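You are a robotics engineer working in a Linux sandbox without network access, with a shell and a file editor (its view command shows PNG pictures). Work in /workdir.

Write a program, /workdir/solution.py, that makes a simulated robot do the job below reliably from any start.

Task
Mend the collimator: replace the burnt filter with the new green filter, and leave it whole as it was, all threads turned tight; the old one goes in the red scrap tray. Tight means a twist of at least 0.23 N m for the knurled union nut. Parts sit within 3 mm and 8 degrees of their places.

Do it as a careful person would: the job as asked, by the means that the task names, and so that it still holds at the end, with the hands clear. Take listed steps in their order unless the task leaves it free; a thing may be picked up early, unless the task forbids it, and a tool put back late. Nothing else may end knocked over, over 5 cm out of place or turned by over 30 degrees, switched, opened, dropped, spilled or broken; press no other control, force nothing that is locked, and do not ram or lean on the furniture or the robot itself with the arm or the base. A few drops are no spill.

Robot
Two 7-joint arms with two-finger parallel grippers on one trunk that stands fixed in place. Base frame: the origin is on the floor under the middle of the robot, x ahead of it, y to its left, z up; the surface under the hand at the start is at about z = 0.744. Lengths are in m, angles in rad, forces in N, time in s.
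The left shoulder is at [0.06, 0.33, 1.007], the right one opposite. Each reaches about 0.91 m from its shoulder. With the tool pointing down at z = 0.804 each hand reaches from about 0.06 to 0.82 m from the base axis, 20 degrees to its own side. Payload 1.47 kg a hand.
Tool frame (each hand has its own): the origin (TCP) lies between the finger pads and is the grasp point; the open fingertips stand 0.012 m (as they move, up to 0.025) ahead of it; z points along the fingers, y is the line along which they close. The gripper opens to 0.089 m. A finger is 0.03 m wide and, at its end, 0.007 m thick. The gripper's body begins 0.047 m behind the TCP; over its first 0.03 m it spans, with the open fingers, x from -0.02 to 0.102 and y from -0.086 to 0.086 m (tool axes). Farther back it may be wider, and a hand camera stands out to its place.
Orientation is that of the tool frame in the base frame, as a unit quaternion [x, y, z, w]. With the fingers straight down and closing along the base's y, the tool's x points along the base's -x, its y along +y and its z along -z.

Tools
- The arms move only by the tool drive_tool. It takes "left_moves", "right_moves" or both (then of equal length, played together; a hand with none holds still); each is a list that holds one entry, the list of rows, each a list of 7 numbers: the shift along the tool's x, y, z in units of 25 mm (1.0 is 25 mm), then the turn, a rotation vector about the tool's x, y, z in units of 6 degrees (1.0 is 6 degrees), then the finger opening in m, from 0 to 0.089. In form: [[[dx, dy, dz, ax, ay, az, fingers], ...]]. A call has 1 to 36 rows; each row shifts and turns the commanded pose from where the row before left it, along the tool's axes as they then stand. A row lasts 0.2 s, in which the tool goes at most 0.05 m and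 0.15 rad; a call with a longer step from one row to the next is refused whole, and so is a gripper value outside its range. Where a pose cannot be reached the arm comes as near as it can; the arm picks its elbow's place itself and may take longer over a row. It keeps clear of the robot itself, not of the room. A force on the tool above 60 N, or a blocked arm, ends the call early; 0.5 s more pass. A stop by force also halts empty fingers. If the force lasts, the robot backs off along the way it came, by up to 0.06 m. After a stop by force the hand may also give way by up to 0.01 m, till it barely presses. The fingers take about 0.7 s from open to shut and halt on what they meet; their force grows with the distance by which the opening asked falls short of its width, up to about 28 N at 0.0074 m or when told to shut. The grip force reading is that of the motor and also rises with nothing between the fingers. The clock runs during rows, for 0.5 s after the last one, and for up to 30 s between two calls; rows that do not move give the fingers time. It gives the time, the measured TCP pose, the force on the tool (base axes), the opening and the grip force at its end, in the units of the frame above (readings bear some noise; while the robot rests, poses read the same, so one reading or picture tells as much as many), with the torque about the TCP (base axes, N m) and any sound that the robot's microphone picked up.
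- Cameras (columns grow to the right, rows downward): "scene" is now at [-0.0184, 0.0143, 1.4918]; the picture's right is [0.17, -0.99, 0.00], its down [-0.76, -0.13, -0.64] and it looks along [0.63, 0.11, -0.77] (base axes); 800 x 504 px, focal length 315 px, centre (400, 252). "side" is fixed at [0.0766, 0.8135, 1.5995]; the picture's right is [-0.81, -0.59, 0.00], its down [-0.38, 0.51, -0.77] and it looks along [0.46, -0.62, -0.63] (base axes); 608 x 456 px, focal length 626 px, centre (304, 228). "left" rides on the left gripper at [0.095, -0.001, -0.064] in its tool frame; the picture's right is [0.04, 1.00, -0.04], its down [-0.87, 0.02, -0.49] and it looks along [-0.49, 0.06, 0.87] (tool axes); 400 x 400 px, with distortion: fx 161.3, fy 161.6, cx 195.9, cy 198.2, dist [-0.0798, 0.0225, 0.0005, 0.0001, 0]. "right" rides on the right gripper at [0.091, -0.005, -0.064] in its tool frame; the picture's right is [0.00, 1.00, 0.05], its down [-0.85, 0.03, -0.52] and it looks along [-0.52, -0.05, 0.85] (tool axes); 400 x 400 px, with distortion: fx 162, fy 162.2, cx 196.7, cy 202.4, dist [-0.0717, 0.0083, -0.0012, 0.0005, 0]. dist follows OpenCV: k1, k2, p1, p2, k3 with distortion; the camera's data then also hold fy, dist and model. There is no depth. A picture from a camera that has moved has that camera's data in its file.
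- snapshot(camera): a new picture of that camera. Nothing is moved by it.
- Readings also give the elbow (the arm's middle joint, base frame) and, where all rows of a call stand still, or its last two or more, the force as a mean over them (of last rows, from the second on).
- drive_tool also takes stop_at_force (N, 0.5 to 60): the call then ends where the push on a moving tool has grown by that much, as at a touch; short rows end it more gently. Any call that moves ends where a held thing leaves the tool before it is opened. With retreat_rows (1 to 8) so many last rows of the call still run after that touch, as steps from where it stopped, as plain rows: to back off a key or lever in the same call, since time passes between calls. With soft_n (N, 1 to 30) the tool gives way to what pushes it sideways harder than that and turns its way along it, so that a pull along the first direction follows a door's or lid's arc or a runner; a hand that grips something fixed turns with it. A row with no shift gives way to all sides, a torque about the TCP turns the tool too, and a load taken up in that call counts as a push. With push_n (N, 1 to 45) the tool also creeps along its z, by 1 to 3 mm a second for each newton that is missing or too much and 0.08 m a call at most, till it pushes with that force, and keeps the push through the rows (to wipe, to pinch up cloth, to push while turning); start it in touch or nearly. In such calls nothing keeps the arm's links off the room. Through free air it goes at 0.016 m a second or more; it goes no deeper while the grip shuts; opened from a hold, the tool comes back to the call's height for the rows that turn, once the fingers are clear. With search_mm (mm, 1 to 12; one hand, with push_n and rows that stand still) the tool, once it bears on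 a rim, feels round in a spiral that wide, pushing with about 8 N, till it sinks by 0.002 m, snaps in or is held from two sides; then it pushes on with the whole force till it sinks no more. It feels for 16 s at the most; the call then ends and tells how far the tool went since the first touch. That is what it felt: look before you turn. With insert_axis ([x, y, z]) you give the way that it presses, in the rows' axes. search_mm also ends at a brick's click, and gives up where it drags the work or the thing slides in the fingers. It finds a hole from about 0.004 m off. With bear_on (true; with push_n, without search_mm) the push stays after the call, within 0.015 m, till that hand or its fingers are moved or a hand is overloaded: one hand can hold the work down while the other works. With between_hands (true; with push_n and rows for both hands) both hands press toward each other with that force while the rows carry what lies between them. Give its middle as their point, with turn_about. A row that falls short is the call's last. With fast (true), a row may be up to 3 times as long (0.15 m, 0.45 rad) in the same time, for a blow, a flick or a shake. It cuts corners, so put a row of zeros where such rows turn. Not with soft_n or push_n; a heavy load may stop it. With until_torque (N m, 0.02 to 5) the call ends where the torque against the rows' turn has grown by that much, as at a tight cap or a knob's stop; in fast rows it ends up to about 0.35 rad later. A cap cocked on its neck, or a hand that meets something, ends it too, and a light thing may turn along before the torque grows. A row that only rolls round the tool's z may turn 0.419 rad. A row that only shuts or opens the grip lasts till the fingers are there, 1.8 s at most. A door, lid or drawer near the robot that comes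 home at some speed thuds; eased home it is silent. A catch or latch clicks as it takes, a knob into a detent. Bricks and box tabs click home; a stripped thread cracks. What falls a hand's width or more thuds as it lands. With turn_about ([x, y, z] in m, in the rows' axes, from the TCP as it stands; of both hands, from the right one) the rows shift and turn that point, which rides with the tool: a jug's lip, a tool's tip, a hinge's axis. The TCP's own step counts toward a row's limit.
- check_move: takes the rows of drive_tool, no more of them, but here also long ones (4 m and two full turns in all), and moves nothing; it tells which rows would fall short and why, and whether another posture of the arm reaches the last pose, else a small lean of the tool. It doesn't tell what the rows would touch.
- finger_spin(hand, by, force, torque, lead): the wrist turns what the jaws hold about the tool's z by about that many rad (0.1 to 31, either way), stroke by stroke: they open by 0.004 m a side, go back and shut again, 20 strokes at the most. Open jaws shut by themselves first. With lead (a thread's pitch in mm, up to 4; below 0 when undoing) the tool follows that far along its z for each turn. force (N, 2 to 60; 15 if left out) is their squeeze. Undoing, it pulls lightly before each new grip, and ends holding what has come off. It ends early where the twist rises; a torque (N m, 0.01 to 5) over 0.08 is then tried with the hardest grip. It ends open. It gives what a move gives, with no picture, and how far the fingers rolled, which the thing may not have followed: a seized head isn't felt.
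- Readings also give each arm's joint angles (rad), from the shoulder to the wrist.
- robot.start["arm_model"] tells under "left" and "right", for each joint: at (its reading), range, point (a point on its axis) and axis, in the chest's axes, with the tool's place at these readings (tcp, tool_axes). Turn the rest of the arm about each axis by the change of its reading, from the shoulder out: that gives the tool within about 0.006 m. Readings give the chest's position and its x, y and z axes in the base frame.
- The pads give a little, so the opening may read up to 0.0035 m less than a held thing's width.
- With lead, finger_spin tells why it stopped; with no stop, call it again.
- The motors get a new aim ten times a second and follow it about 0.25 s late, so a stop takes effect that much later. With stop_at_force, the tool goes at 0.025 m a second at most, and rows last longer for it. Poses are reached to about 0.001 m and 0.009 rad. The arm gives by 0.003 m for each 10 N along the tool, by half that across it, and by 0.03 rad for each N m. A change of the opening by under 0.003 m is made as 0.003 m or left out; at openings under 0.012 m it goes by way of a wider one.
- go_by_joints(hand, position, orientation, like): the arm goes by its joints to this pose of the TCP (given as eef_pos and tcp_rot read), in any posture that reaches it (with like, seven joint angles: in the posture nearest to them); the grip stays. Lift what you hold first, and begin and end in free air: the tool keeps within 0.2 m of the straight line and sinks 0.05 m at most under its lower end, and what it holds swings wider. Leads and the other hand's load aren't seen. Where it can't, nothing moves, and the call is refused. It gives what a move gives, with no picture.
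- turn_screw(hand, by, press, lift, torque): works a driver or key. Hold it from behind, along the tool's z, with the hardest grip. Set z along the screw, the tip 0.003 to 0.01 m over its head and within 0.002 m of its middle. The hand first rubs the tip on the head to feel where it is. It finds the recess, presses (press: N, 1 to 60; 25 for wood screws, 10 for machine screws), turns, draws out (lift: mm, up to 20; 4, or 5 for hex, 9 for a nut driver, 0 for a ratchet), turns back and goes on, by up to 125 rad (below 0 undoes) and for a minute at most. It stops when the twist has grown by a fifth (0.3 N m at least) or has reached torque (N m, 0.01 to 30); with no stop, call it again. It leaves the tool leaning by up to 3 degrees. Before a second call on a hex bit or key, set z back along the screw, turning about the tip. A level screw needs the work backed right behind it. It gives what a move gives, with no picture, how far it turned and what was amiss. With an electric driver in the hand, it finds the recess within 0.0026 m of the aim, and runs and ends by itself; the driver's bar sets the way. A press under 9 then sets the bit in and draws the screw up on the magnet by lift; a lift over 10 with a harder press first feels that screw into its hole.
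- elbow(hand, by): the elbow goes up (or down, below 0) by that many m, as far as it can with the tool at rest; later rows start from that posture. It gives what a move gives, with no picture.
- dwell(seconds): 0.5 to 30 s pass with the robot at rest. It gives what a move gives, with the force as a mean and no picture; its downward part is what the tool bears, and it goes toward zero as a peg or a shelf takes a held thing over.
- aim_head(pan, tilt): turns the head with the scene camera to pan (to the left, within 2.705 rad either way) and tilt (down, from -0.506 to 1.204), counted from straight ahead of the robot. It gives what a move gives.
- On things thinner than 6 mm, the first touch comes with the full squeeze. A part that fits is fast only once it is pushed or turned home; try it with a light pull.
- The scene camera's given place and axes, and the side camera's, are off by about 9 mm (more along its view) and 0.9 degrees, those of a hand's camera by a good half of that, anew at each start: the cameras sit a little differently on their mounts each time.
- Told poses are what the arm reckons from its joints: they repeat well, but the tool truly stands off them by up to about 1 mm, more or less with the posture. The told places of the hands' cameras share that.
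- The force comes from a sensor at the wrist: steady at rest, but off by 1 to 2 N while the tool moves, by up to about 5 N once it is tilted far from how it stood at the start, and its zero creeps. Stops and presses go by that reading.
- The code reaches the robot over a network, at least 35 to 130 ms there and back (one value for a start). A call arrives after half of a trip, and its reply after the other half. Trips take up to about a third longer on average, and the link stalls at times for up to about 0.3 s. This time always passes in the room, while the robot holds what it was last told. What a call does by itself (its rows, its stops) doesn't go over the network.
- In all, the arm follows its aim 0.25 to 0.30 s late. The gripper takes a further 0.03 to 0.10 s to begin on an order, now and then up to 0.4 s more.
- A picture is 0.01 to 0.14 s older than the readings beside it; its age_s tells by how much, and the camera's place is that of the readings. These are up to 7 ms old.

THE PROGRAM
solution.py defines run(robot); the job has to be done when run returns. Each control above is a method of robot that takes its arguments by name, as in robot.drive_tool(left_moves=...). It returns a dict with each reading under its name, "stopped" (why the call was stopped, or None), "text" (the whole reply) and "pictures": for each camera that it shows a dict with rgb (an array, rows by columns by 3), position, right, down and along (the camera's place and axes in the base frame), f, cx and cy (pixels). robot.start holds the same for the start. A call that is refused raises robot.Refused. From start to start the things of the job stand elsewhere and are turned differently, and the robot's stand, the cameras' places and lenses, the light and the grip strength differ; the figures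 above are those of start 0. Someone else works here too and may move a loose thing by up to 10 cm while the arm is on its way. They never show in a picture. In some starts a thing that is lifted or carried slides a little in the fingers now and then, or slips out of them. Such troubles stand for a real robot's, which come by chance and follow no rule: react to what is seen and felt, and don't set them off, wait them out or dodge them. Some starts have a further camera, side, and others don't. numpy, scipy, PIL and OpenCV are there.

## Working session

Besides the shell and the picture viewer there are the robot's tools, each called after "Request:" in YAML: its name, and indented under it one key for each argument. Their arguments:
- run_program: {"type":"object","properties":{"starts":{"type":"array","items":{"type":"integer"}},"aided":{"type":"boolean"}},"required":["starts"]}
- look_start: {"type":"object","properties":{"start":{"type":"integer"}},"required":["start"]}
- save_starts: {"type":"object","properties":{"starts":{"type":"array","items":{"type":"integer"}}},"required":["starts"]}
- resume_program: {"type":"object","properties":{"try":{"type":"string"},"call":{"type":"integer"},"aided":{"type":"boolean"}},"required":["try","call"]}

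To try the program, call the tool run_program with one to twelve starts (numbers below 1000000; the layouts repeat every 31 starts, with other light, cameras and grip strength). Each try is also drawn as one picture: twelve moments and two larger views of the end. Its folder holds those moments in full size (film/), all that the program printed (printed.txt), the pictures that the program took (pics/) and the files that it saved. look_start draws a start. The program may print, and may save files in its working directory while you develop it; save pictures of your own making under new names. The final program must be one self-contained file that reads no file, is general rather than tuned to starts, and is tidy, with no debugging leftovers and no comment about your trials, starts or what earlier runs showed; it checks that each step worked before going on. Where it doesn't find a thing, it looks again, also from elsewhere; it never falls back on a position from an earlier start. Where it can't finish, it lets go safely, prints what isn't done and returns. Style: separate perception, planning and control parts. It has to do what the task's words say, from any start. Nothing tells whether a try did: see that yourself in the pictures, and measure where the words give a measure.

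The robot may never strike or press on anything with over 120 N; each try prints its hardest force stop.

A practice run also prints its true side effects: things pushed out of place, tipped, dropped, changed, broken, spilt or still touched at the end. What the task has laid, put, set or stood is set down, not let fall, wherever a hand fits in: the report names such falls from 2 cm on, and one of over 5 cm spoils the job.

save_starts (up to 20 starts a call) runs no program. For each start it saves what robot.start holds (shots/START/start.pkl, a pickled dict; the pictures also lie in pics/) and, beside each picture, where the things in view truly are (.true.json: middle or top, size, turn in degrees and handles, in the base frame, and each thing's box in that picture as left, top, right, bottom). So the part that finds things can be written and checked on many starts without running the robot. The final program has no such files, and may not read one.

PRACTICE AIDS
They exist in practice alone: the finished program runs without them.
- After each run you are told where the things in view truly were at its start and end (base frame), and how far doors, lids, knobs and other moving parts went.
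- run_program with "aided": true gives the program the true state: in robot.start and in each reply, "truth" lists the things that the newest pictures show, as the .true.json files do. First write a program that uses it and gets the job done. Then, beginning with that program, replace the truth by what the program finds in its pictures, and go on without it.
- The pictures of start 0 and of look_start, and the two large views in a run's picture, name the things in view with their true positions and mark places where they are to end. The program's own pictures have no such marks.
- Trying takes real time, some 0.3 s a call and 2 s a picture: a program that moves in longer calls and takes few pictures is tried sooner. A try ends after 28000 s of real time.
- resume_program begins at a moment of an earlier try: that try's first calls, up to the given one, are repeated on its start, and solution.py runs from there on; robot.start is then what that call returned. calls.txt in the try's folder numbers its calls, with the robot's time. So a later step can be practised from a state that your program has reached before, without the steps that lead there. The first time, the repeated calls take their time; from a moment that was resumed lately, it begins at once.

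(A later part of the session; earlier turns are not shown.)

```bash
cd /workdir && cat src/geo.py && cat tools/collect.py && cat tools/m.py && ls runs
```

```text
import numpy as np
import cv2
from collections import namedtuple
from scipy.spatial.transform import Rotation

UP = np.array([0.0, 0.0, 1.0])
Pose = namedtuple("Pose", "p R")


def unit(v):
    return v / np.linalg.norm(v)


def turn(rotvec):
    return cv2.Rodrigues(np.asarray(rotvec, float))[0]


def rotvec_of(R):
    return Rotation.from_matrix(R).as_rotvec()


def swing_to(axis):
    """Rotation vector of the shortest turn that takes UP to the axis."""
    normal = np.array([-axis[1], axis[0], 0.0])
    sine = np.linalg.norm(normal)
    if sine < 1e-9:
        return np.array([0.0 if axis[2] > 0 else np.pi, 0.0, 0.0])
    return normal / sine * np.arctan2(sine, axis[2])


def wrap(angle):
    return (angle + np.pi) % (2 * np.pi) - np.pi


def tool_axes(heading, tilt=0.0):
    """Tool pointing down, its camera toward the heading, its fingers tilted that way."""
    return turn(heading * UP) @ turn([0.0, -tilt, 0.0]) @ np.diag([1.0, -1.0, -1.0])


def split_axes(R):
    """A tool orientation as (swing away from straight down, heading)."""
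    swing = swing_to(-R[:, 2])
    x = turn(-swing) @ R[:, 0]
    return swing, np.arctan2(x[1], x[0])


def raised(pose, dz):
    return Pose(pose.p + dz * UP, pose.R)
import pickle,time
np.set_printoptions(precision=4, suppress=True, linewidth=200)
class Arm:
    def __init__(s,robot,side):
        s.robot=robot; s.side=side; s.last=robot.start; s.aim=s.pose; s.opening=0.089
        s.shoulder=np.array(robot.start['chest position'])+robot.start['arm_model'][side]['point'][0]
    def g(s,k): return np.array(s.last[s.side+'_'+k])
    @property
    def pose(s): return Pose(s.g('eef_pos'),Rotation.from_quat(s.g('tcp_rot')).as_matrix())
    def az(s,p): d=p-s.shoulder; return np.arctan2(d[1],d[0])
    def stretch(s,pose):
        z=pose.R[:,2]; d=pose.p-0.247*z-s.shoulder; a=d@z
        return np.hypot(a,np.linalg.norm(d-a*z)-0.076)
    def pull(s,pose):
        while s.stretch(pose)>0.625:
            a=s.az(pose.p); pose=Pose(pose.p-0.005*np.array([np.cos(a),np.sin(a),0]),pose.R)
        return pose
    def go(s,goal,opening=None,step=0.05,rs=0.3):
        if opening is not None: s.opening=opening
        a=s.aim; s0,h0=split_axes(a.R); s1,h1=split_axes(goal.R)
        ref=s.az(a.p)+s.g('joint angles')[6]; h0=ref+wrap(h0-ref); ref=s.az(goal.p); h1=ref+wrap(h1-ref)
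        n=int(max(np.linalg.norm(goal.p-a.p)/step,np.hypot(h1-h0,2*np.linalg.norm(s1-s0))/rs))+1
        rows=[];prev=a
        for t in np.arange(1,n+1)/n:
            q=Pose(a.p+t*(goal.p-a.p),turn(s0+t*(s1-s0))@tool_axes(h0+t*(h1-h0)))
            rows.append([*map(float,prev.R.T@(q.p-prev.p)/0.025),*map(float,np.degrees(rotvec_of(prev.R.T@q.R))/6),s.opening]); prev=q
        t0=s.last['clock']
        s.last=s.robot.drive_tool(**{s.side+'_moves':[rows]},fast=True); s.aim=prev
        m=s.pose
        print(s.side,'n',n,'t',s.last['clock'],'p',m.p,'e',np.round((m.p-prev.p)*1e3,1),np.round(rotvec_of(m.R@prev.R.T)*1e3),'st %.3f'%s.stretch(prev),'rho %.2f'%(h1-ref),'q',s.g('joint angles'),'elb',s.g('elbow')[2],' | '.join(s.last['text'].split('head pan, tilt')[-1].split('\n')[1:]))
    def snap(s,name):
        r=s.robot.snapshot(camera=s.side); pic=dict(r['pictures'][s.side]); pic.update(tcp=s.pose.p,R=s.pose.R,truth=r.get('truth'),w=float(s.g('grip_width')),side=s.side)
        pickle.dump(pic,open(f'{s.side}_{name}.pkl','wb'))
        TR.update({t['name']:t for t in r['truth'] if 'centre' in t})
TR={}
def run(robot):
    t0=time.time()
    L,R=Arm(robot,'left'),Arm(robot,'right')
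    rest=lambda A:Pose(np.array([0.36,1.2*A.shoulder[1],1.1]),tool_axes(-1.0))
    R.go(rest(R))
    for A in (L,R):
        sg=np.sign(A.shoulder[1])
        for i,y in enumerate((0.12,-0.04)):
            A.go(Pose(np.array([0.545,sg*y,1.03]),tool_axes(0,0.26)),0.089); A.snap('sv%d'%i)
        st=TR['collimator service stand']; c=np.array([*st['centre'][:2],st['foot_top_z'][0]]); az=A.az(c)
        for i,(h,t) in enumerate(((0,0.5),(2.0,0),(0,0),(-2.0,0))):
            A.go(A.pull(Pose(c+0.175*UP,tool_axes(az+h,t)))); A.snap('cal%d'%i)
        if A is L:
            g=np.array(TR['green filter']['centre']); Rg=tool_axes(A.az(g)-0.6,0.15)
            A.go(A.pull(Pose(g+0.16*UP,Rg)),0.06); A.snap('g0')
            A.go(Pose(g+0.07*UP,Rg),0.044); A.snap('g1')
            A.go(Pose(g+0.032*UP,Rg),0.044,step=0.02); A.snap('g2')
            A.go(A.pull(Pose(g+0.2*UP,Rg)),0.026); A.snap('g3')
            A.go(rest(A))
    print('real',t0,time.time()-t0)
import sys,pickle,numpy as np
from PIL import Image, ImageDraw
# usage: m.py out cols scale [crop=l,t,r,b] files
out,cols,sc=sys.argv[1],int(sys.argv[2]),float(sys.argv[3]); fs=sys.argv[4:]; crop=None
if fs[0].startswith('crop='): crop=tuple(map(int,fs[0][5:].split(','))); fs=fs[1:]
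ims=[]
for f in fs:
    im=Image.fromarray(pickle.load(open(f,'rb'))['rgb']) if f.endswith('pkl') else Image.open(f).convert('RGB')
    if crop: im=im.crop(crop)
    im=im.resize((int(im.width*sc),int(im.height*sc)),Image.BICUBIC); ImageDraw.Draw(im).text((3,3),'/'.join(f.split('/')[-3:]),fill=(255,255,0)); ims.append(im)
w=max(i.width for i in ims);h=max(i.height for i in ims)
M=Image.new('RGB',(w*cols,h*((len(ims)+cols-1)//cols)))
for i,im in enumerate(ims): M.paste(im,(i%cols*w,i//cols*h))
M.save('/workdir/tmp/'+out+'.png')
003_start7
004_start7
005_start7
006_start7
008_start7
009_start7
010_start0
010_start1
010_start15
010_start16
010_start2
010_start20
010_start22
010_start23
010_start27
010_start36
010_start4
010_start9
```

```bash
cd /workdir && nproc && free -g && python3 -c "import cv2,scipy,numpy;print(cv2.__version__,scipy.__version__,numpy.__version__)" && cat tools/base.py && cat tools/summ.py
```

```text
2
               total        used        free      shared  buff/cache   available
Mem:               3           0           3           0           0           3
Swap:              0           0           0
4.12.0 1.16.1 2.3.5
import numpy as np, pickle, json, time
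from scipy.spatial.transform import Rotation as Rot
np.set_printoptions(precision=4, suppress=True, linewidth=200)
DOWN = np.diag([-1., 1., -1.])
def down(yaw): return Rot.from_euler('z', yaw).as_matrix() @ DOWN
T0=time.time()
def tail(r): return ' | '.join(r['text'].split('head pan, tilt')[-1].split('\n')[1:])
class H:
    def __init__(s, robot, side):
        s.r=robot; s.side=side; s.last=robot.start; s.grip=robot.start[side+'_grip_width']; s.grip=min(s.grip,0.089)
        s.cp=s.p; s.cR=s.R
    def g(s,k): return np.array(s.last[s.side+'_'+k])
    @property
    def p(s): return s.g('eef_pos')
    @property
    def R(s): return Rot.from_quat(s.g('tcp_rot')).as_matrix()
    @property
    def yaw(s): return np.arctan2(-s.cR[1,0],-s.cR[0,0])
    def show(s,tag=''):
        R=s.R
        print(tag,'t',s.last['clock'],'rt %.0f'%(time.time()-T0),'p',s.p,'e',np.round((s.p-s.cp)*1e3,1),'yaw %.1f'%np.degrees(np.arctan2(-R[1,0],-R[0,0])),'z',np.round(R[:2,2]*1e3),'F',s.g('wrist_force'),'T',s.g('wrist_torque'),'w',s.g('grip_width'),'ff',s.g('finger_force'),'q',s.g('joint angles')[[2,6]],tail(s.last)[:90])
    def rows(s,p,R,step=0.03,rstep=0.14,n=None):
        p0,R0=s.cp,s.cR
        rv=Rot.from_matrix(R0.T@R).as_rotvec()
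        n=n or max(1,int(np.ceil(max(np.linalg.norm(p-p0)/step,np.linalg.norm(rv)/rstep))))
        out=[]
        for i in range(n):
            Ri=R0@Rot.from_rotvec(rv*i/n).as_matrix()
            out.append([*(Ri.T@(p-p0)/n/0.025),*(np.degrees(rv)/n/6),s.grip])
        return out
    def drive(s,rows,**kw):
        rows=[[float(x) for x in r] for r in rows]
        for i in range(0,len(rows),36):
            s.last=s.r.drive_tool(**{s.side+'_moves':[rows[i:i+36]]},**kw)
            p0=s.cp
            for r in rows[i:i+36]:
                s.cp=s.cp+s.cR@np.array(r[:3])*0.025; s.cR=s.cR@Rot.from_rotvec(np.radians(np.array(r[3:6])*6)).as_matrix()
            if s.last['stopped']:
                d=s.cp-p0; n=np.linalg.norm(d)
                if n>1e-6: d/=n; s.cp=p0+d*((s.p-p0)@d)
                a=Rot.from_matrix(s.cR.T@s.R).as_rotvec()[2]
                if abs(a)>0.02: s.cR=s.cR@Rot.from_euler('z',a).as_matrix()
                break
        return s.last
    def move(s,p=None,R=None,grip=None,step=0.04,rstep=0.14,hold=0,**kw):
        if grip is not None: s.grip=grip
        p=s.cp if p is None else np.array(p,float); R=s.cR if R is None else R
        return s.drive(s.rows(p,R,step,rstep)+[[0,0,0,0,0,0,s.grip]]*hold,**kw)
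    def up(s,dz,**kw): return s.move(s.cp+[0,0,dz],**kw)
    def roll(s,a,dz=0,rstep=0.4,**kw):
        n=int(np.ceil(abs(a)/rstep))
        return s.drive([[0,0,-dz/n/0.025,0,0,-np.degrees(a)/6/n,s.grip]]*n,**kw)
    def jaws(s,w,n=1,**kw):
        s.grip=w
        return s.drive([[0,0,0,0,0,0,w]]*n,**kw)
    def snap(s,name,cam=None):
        cam=cam or s.side
        r=s.r.snapshot(camera=cam)
        pic=dict(r['pictures'][cam]); pic['tcp']=s.p; pic['R']=s.R; pic['truth']=r.get('truth'); pic['w']=s.g('grip_width')
        pickle.dump(pic,open(name+'.pkl','wb'))
        return truth(r)
def truth(r):
    return {t['name']:t for t in r.get('truth',[]) if 'centre' in t}
def pt(T):
    for k,v in T.items():
        if not any(x in k for x in ('dish','jar','bottle','tray','board','leaflet','cloth','basket','shirt','ball')): print('     ',k,v['centre'],v.get('size'),v.get('yaw'),v.get('tilt'),v.get('foot_top_z'))
import json,glob,pickle
for s in range(31):
    T={}
    for f in sorted(glob.glob(f'shots/{s}/pics/*.true.json')):
        for t in json.load(open(f))['things']:
            if 'centre' in t: T[t['name']]=t
    st=pickle.load(open(f'shots/{s}/start.pkl','rb'))
    print('==',s, st['left_eef_pos'],st['right_eef_pos'],st['head pan, tilt'], st['chest position'])
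    keys=['collimator','filter','nut','tray','board','lens','ring','spacer']
    oth=[]
    for n,t in sorted(T.items()):
        if any(k in n for k in keys): print('   ',n,t['centre'],t.get('size'),t.get('yaw'),t.get('tilt'),t.get('foot_top_z'))
        else: oth.append((n,t['centre'][:2]))
    print('    oth',oth)
```

```bash
cd /workdir && python3 tools/m.py a 4 1 runs/010_start{0,1,2}/left_{sv0,sv1,cal0,cal2}.pkl && python3 tools/m.py b 4 1 runs/010_start{0,15,22}/left_{g0,g1,g2,g3}.pkl
```

```text
(no output)
```

View /workdir/tmp/a.png

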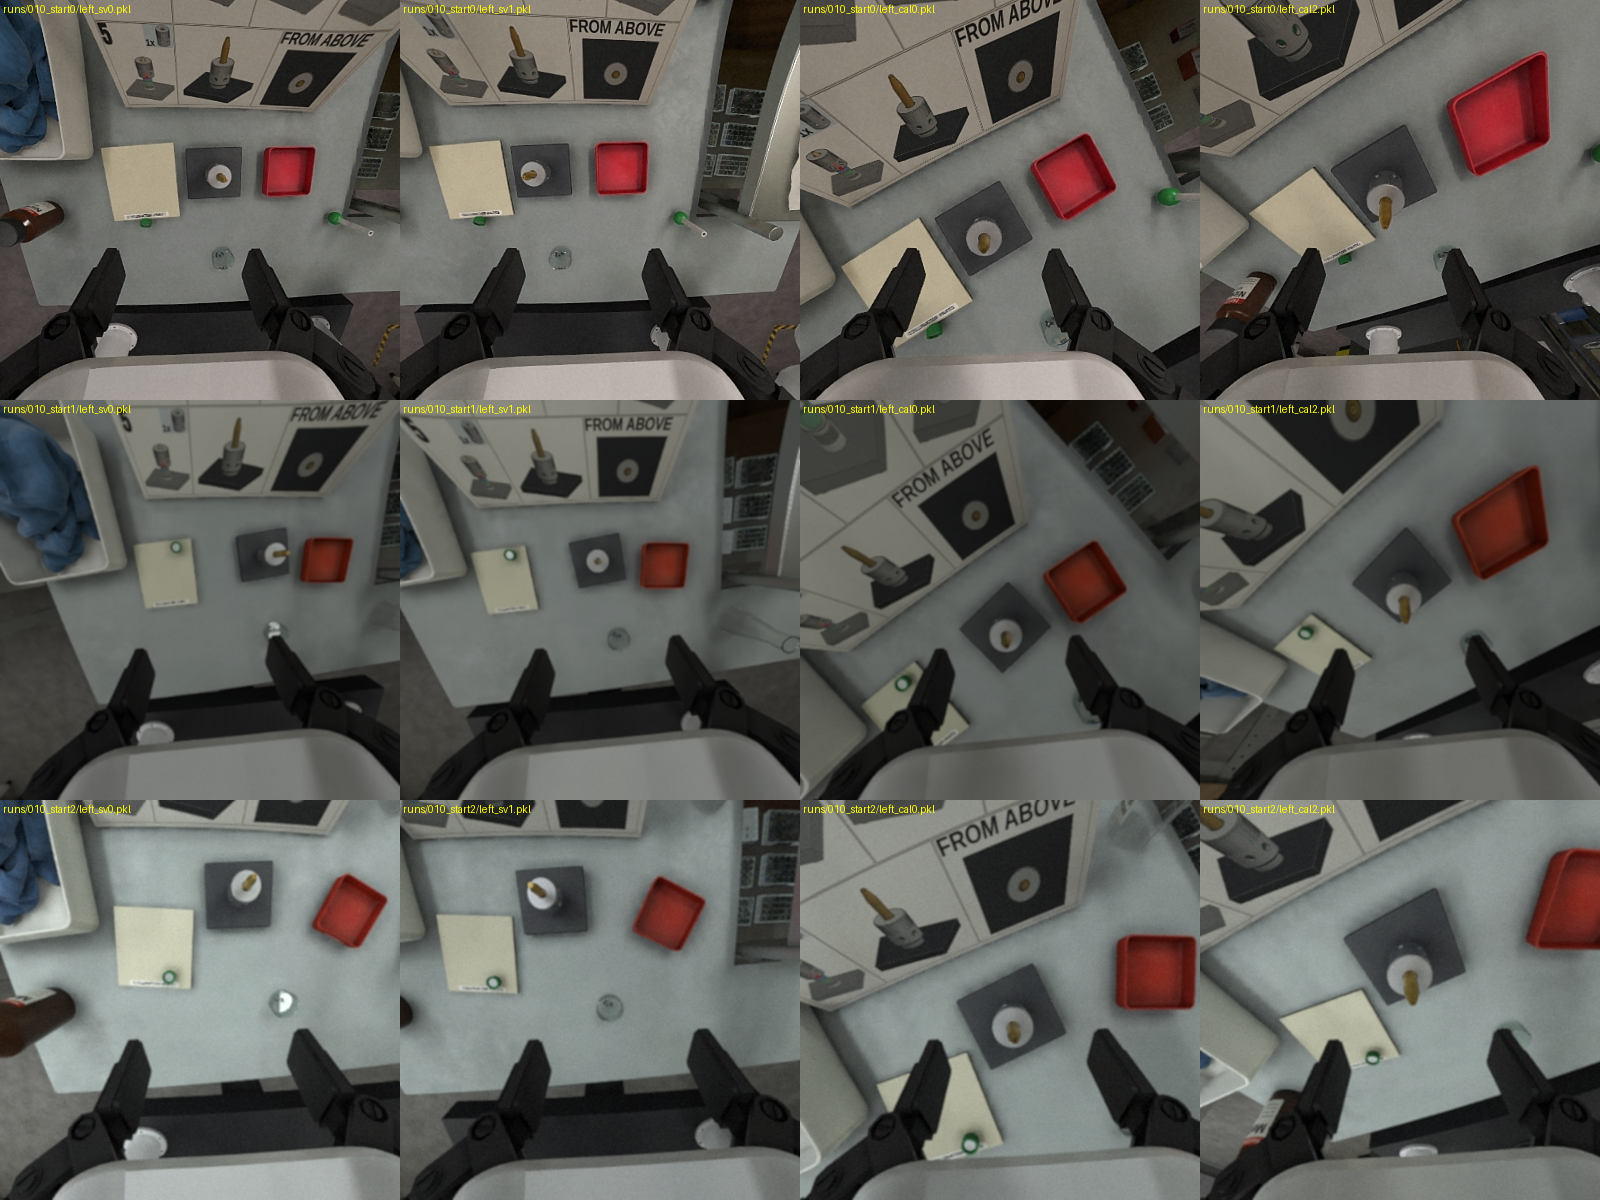

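View /workdir/tmp/b.png

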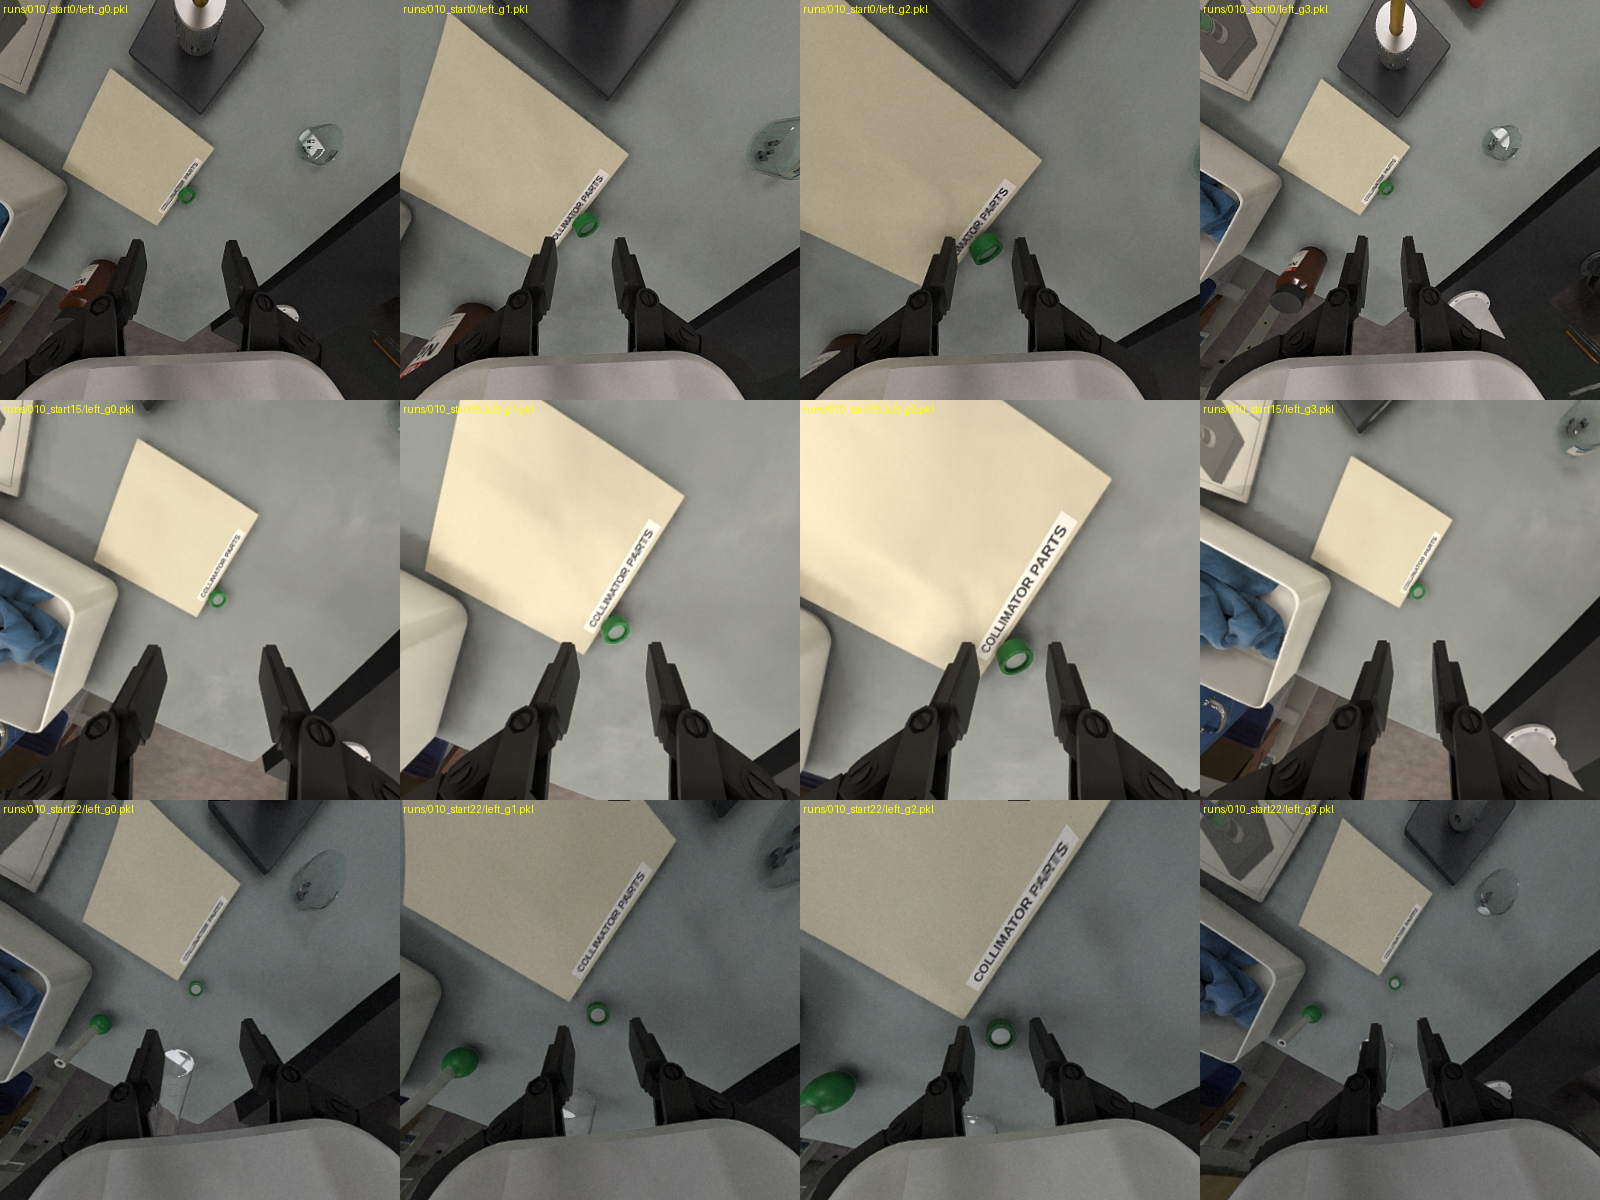

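```bash
cd /workdir && python3 tools/m.py a 4 2.5 crop=120,140,280,300 runs/010_start{0,1,15}/left_{cal0,cal1,cal2,g2}.pkl && python3 tools/m.py b 6 1.6 crop=120,160,280,330 runs/006_start7/{ta,tb,tc,tg,th,tp,ba,bb,bg,bh,bp,fa,fb,fg,fh,fp,sa,sb,ga}.pkl runs/008_start7/{g0,g1,g2,b1,b2,t1,t2,n1,n2}.pkl
```

```text
(no output)
```

View /workdir/tmp/a.png

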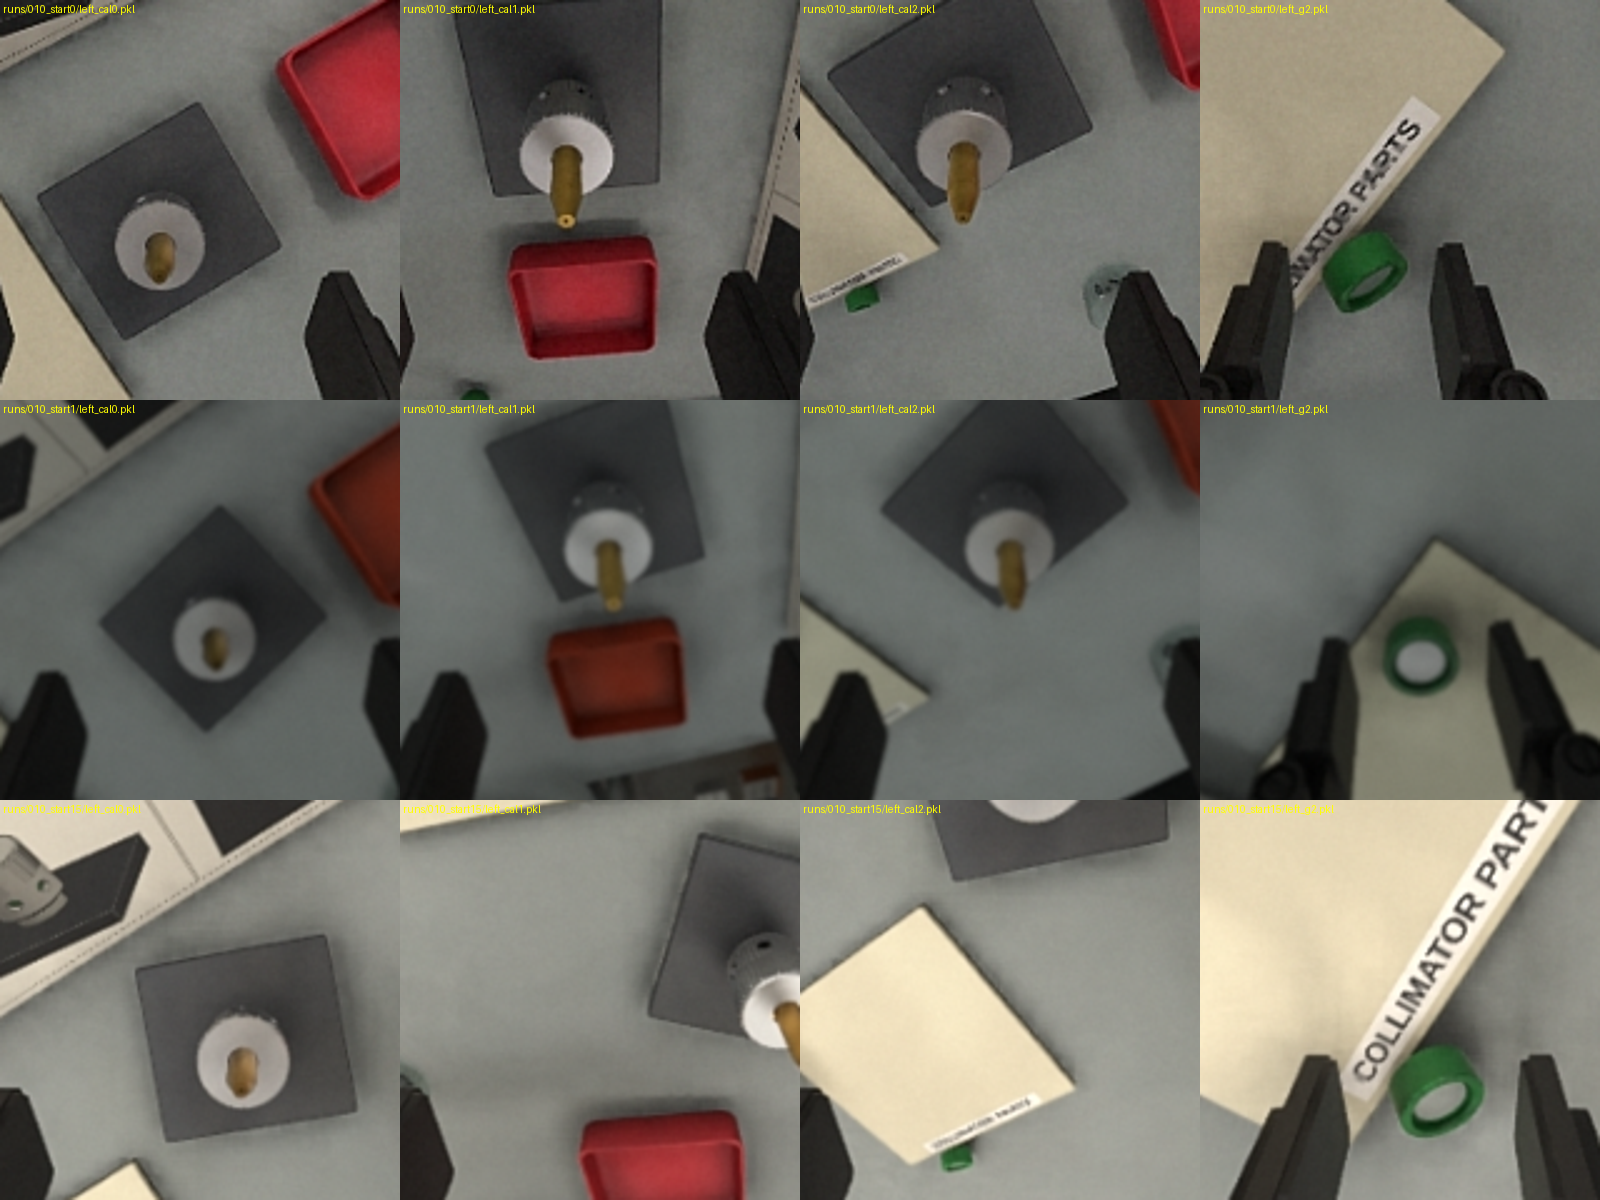

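View /workdir/tmp/b.png

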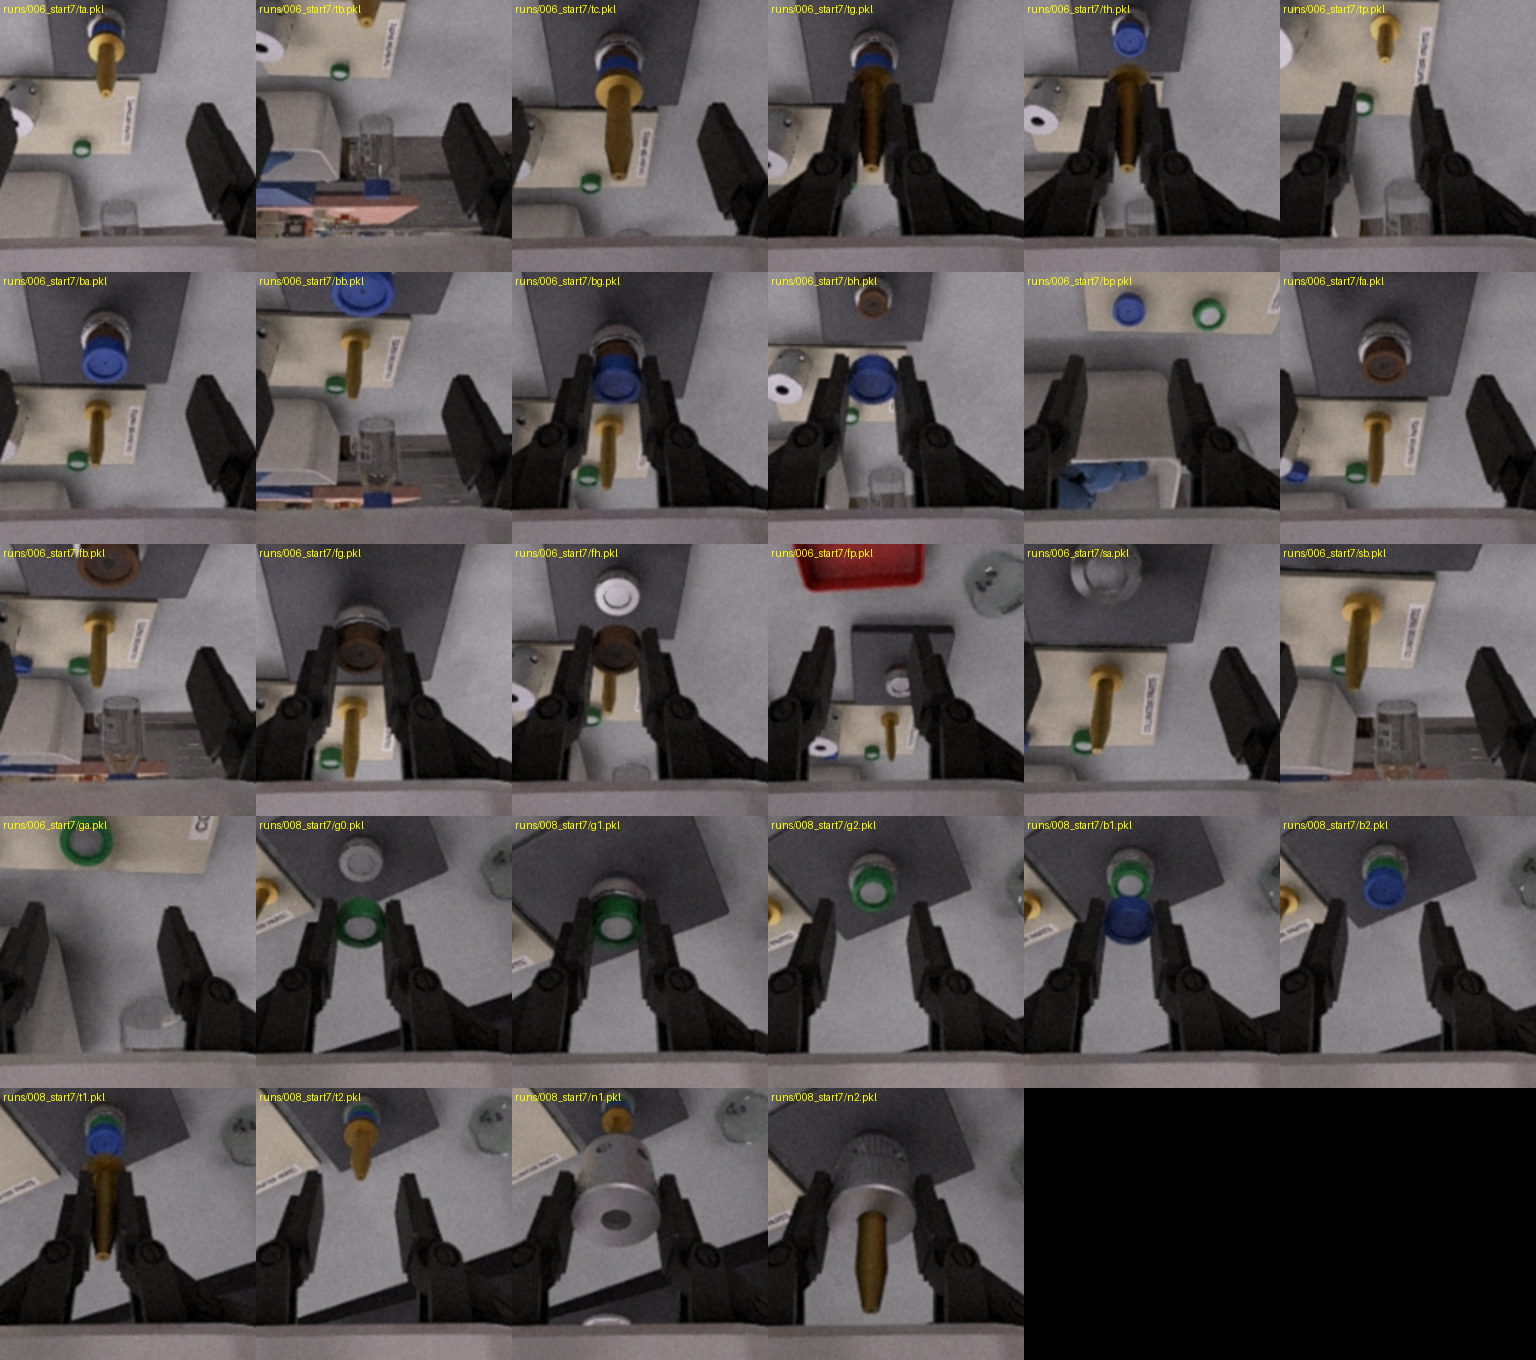

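```bash
cd /workdir && cat > tools/lay.py <<'E'
import json,glob,pickle,numpy as np
def layout(s):
    T={}
    for f in sorted(glob.glob(f'/workdir/shots/{s}/pics/*.true.json')):
        for t in json.load(open(f))['things']:
            if 'centre' in t: T[t['name']]=t
    for f in glob.glob(f'/workdir/runs/010_start{s}/left_sv*.pkl'):
        for t in pickle.load(open(f,'rb'))['truth']:
            if 'centre' in t: T[t['name']]=t
    return T
if __name__=='__main__':
    import cv2
    W=260;H=200;k=250
    M=np.full((H*6,W*6,3),255,np.uint8)
    for s in range(31):
        T=layout(s); im=np.full((H,W,3),245,np.uint8)
        px=lambda p:(int(W/2-(p[1]-0.03)*k),int(H-(p[0]-0.22)*k))
        for n,t in T.items():
            if 'size' not in t: continue
            c=np.array(t['centre']);sz=t['size'];a=np.radians(t.get('yaw',0) or 0);R=np.array([[np.cos(a),-np.sin(a)],[np.sin(a),np.cos(a)]])
            P=np.array([px(c[:2]+R@(np.array(q)*sz[:2])/2) for q in((1,1),(1,-1),(-1,-1),(-1,1))])
            work=any(x in n for x in('collimator','filter','nut','scrap','board','pinhole'))
            col=(0,160,0) if 'green f' in n else (220,0,0) if 'scrap' in n else (0,0,0) if work else (0,0,255) if sz[2]>0.06 else (150,150,150)
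            cv2.polylines(im,[P],True,col,1)
            if not work: cv2.putText(im,'%s%d'%(n.split()[-1][:4],sz[2]*100),px(c),0,0.33,col)
        cv2.putText(im,str(s),(2,H-4),0,0.5,(200,0,200)); im[:,-1]=0; im[-1]=0
        M[s//6*H:s//6*H+H,s%6*W:s%6*W+W]=im
    cv2.imwrite('/workdir/tmp/a.png',M[...,::-1])
    T=layout(0)
    for n,t in T.items(): print(n,{k:v for k,v in t.items() if k not in('name',)})
E
python3 tools/lay.py
```

```text
collimator service stand {'centre': [0.588, 0.057, 0.764], 'size': [0.123, 0.113, 0.04], 'yaw': -86.0, 'tilt': 0, 'foot_top_z': [0.744, 0.784]}
green filter {'centre': [0.467, 0.213, 0.756], 'size': [0.027, 0.027, 0.015], 'yaw': 177.0, 'tilt': 39, 'foot_top_z': [0.741, 0.771]}
brass collimator tube {'centre': [0.588, 0.057, 0.836], 'size': [0.027, 0.026, 0.061], 'yaw': -86.0, 'tilt': 0, 'foot_top_z': [0.806, 0.867]}
knurled union nut {'centre': [0.588, 0.057, 0.799], 'size': [0.045, 0.045, 0.046], 'yaw': -86.0, 'tilt': 0, 'foot_top_z': [0.776, 0.823]}
long-stemmed green ball {'centre': [0.485, -0.276, 0.796], 'size': [0.034, 0.032, 0.103], 'yaw': -27.0, 'tilt': 0, 'foot_top_z': [0.744, 0.848]}
service board {'centre': [0.56, 0.219, 0.748], 'size': [0.159, 0.171, 0.008], 'yaw': -84.0, 'tilt': 0, 'foot_top_z': [0.744, 0.752]}
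crystallising dish {'centre': [0.372, 0.02, 0.759], 'size': [0.057, 0.057, 0.029], 'yaw': -90.0, 'tilt': 0, 'foot_top_z': [0.744, 0.773]}
red scrap tray {'centre': [0.6, -0.116, 0.759], 'size': [0.111, 0.111, 0.03], 'yaw': -86.0, 'tilt': 0, 'foot_top_z': [0.744, 0.774]}
reagent jar {'centre': [0.481, 0.448, 0.799], 'size': [0.068, 0.065, 0.109], 'yaw': 121.0, 'tilt': 0, 'foot_top_z': [0.744, 0.854]}
lint-free cloth {'centre': [0.633, -0.496, 0.855], 'corners': [[0.541, -0.436, 0.857], [0.575, -0.589, 0.856], [0.729, -0.558, 0.855], [0.695, -0.404, 0.856]], 'top_z': 0.857, 'own_corners': [[0.729, -0.558, 0.855], [0.695, -0.404, 0.856], [0.541, -0.436, 0.857], [0.575, -0.589, 0.856]], 'lies_open': 1.0}
collimator leaflet {'centre': [0.825, 0.043, 0.877], 'size': [0.42, 0.193, 0.265], 'yaw': -88.0, 'tilt': 0, 'foot_top_z': [0.744, 1.01]}
```

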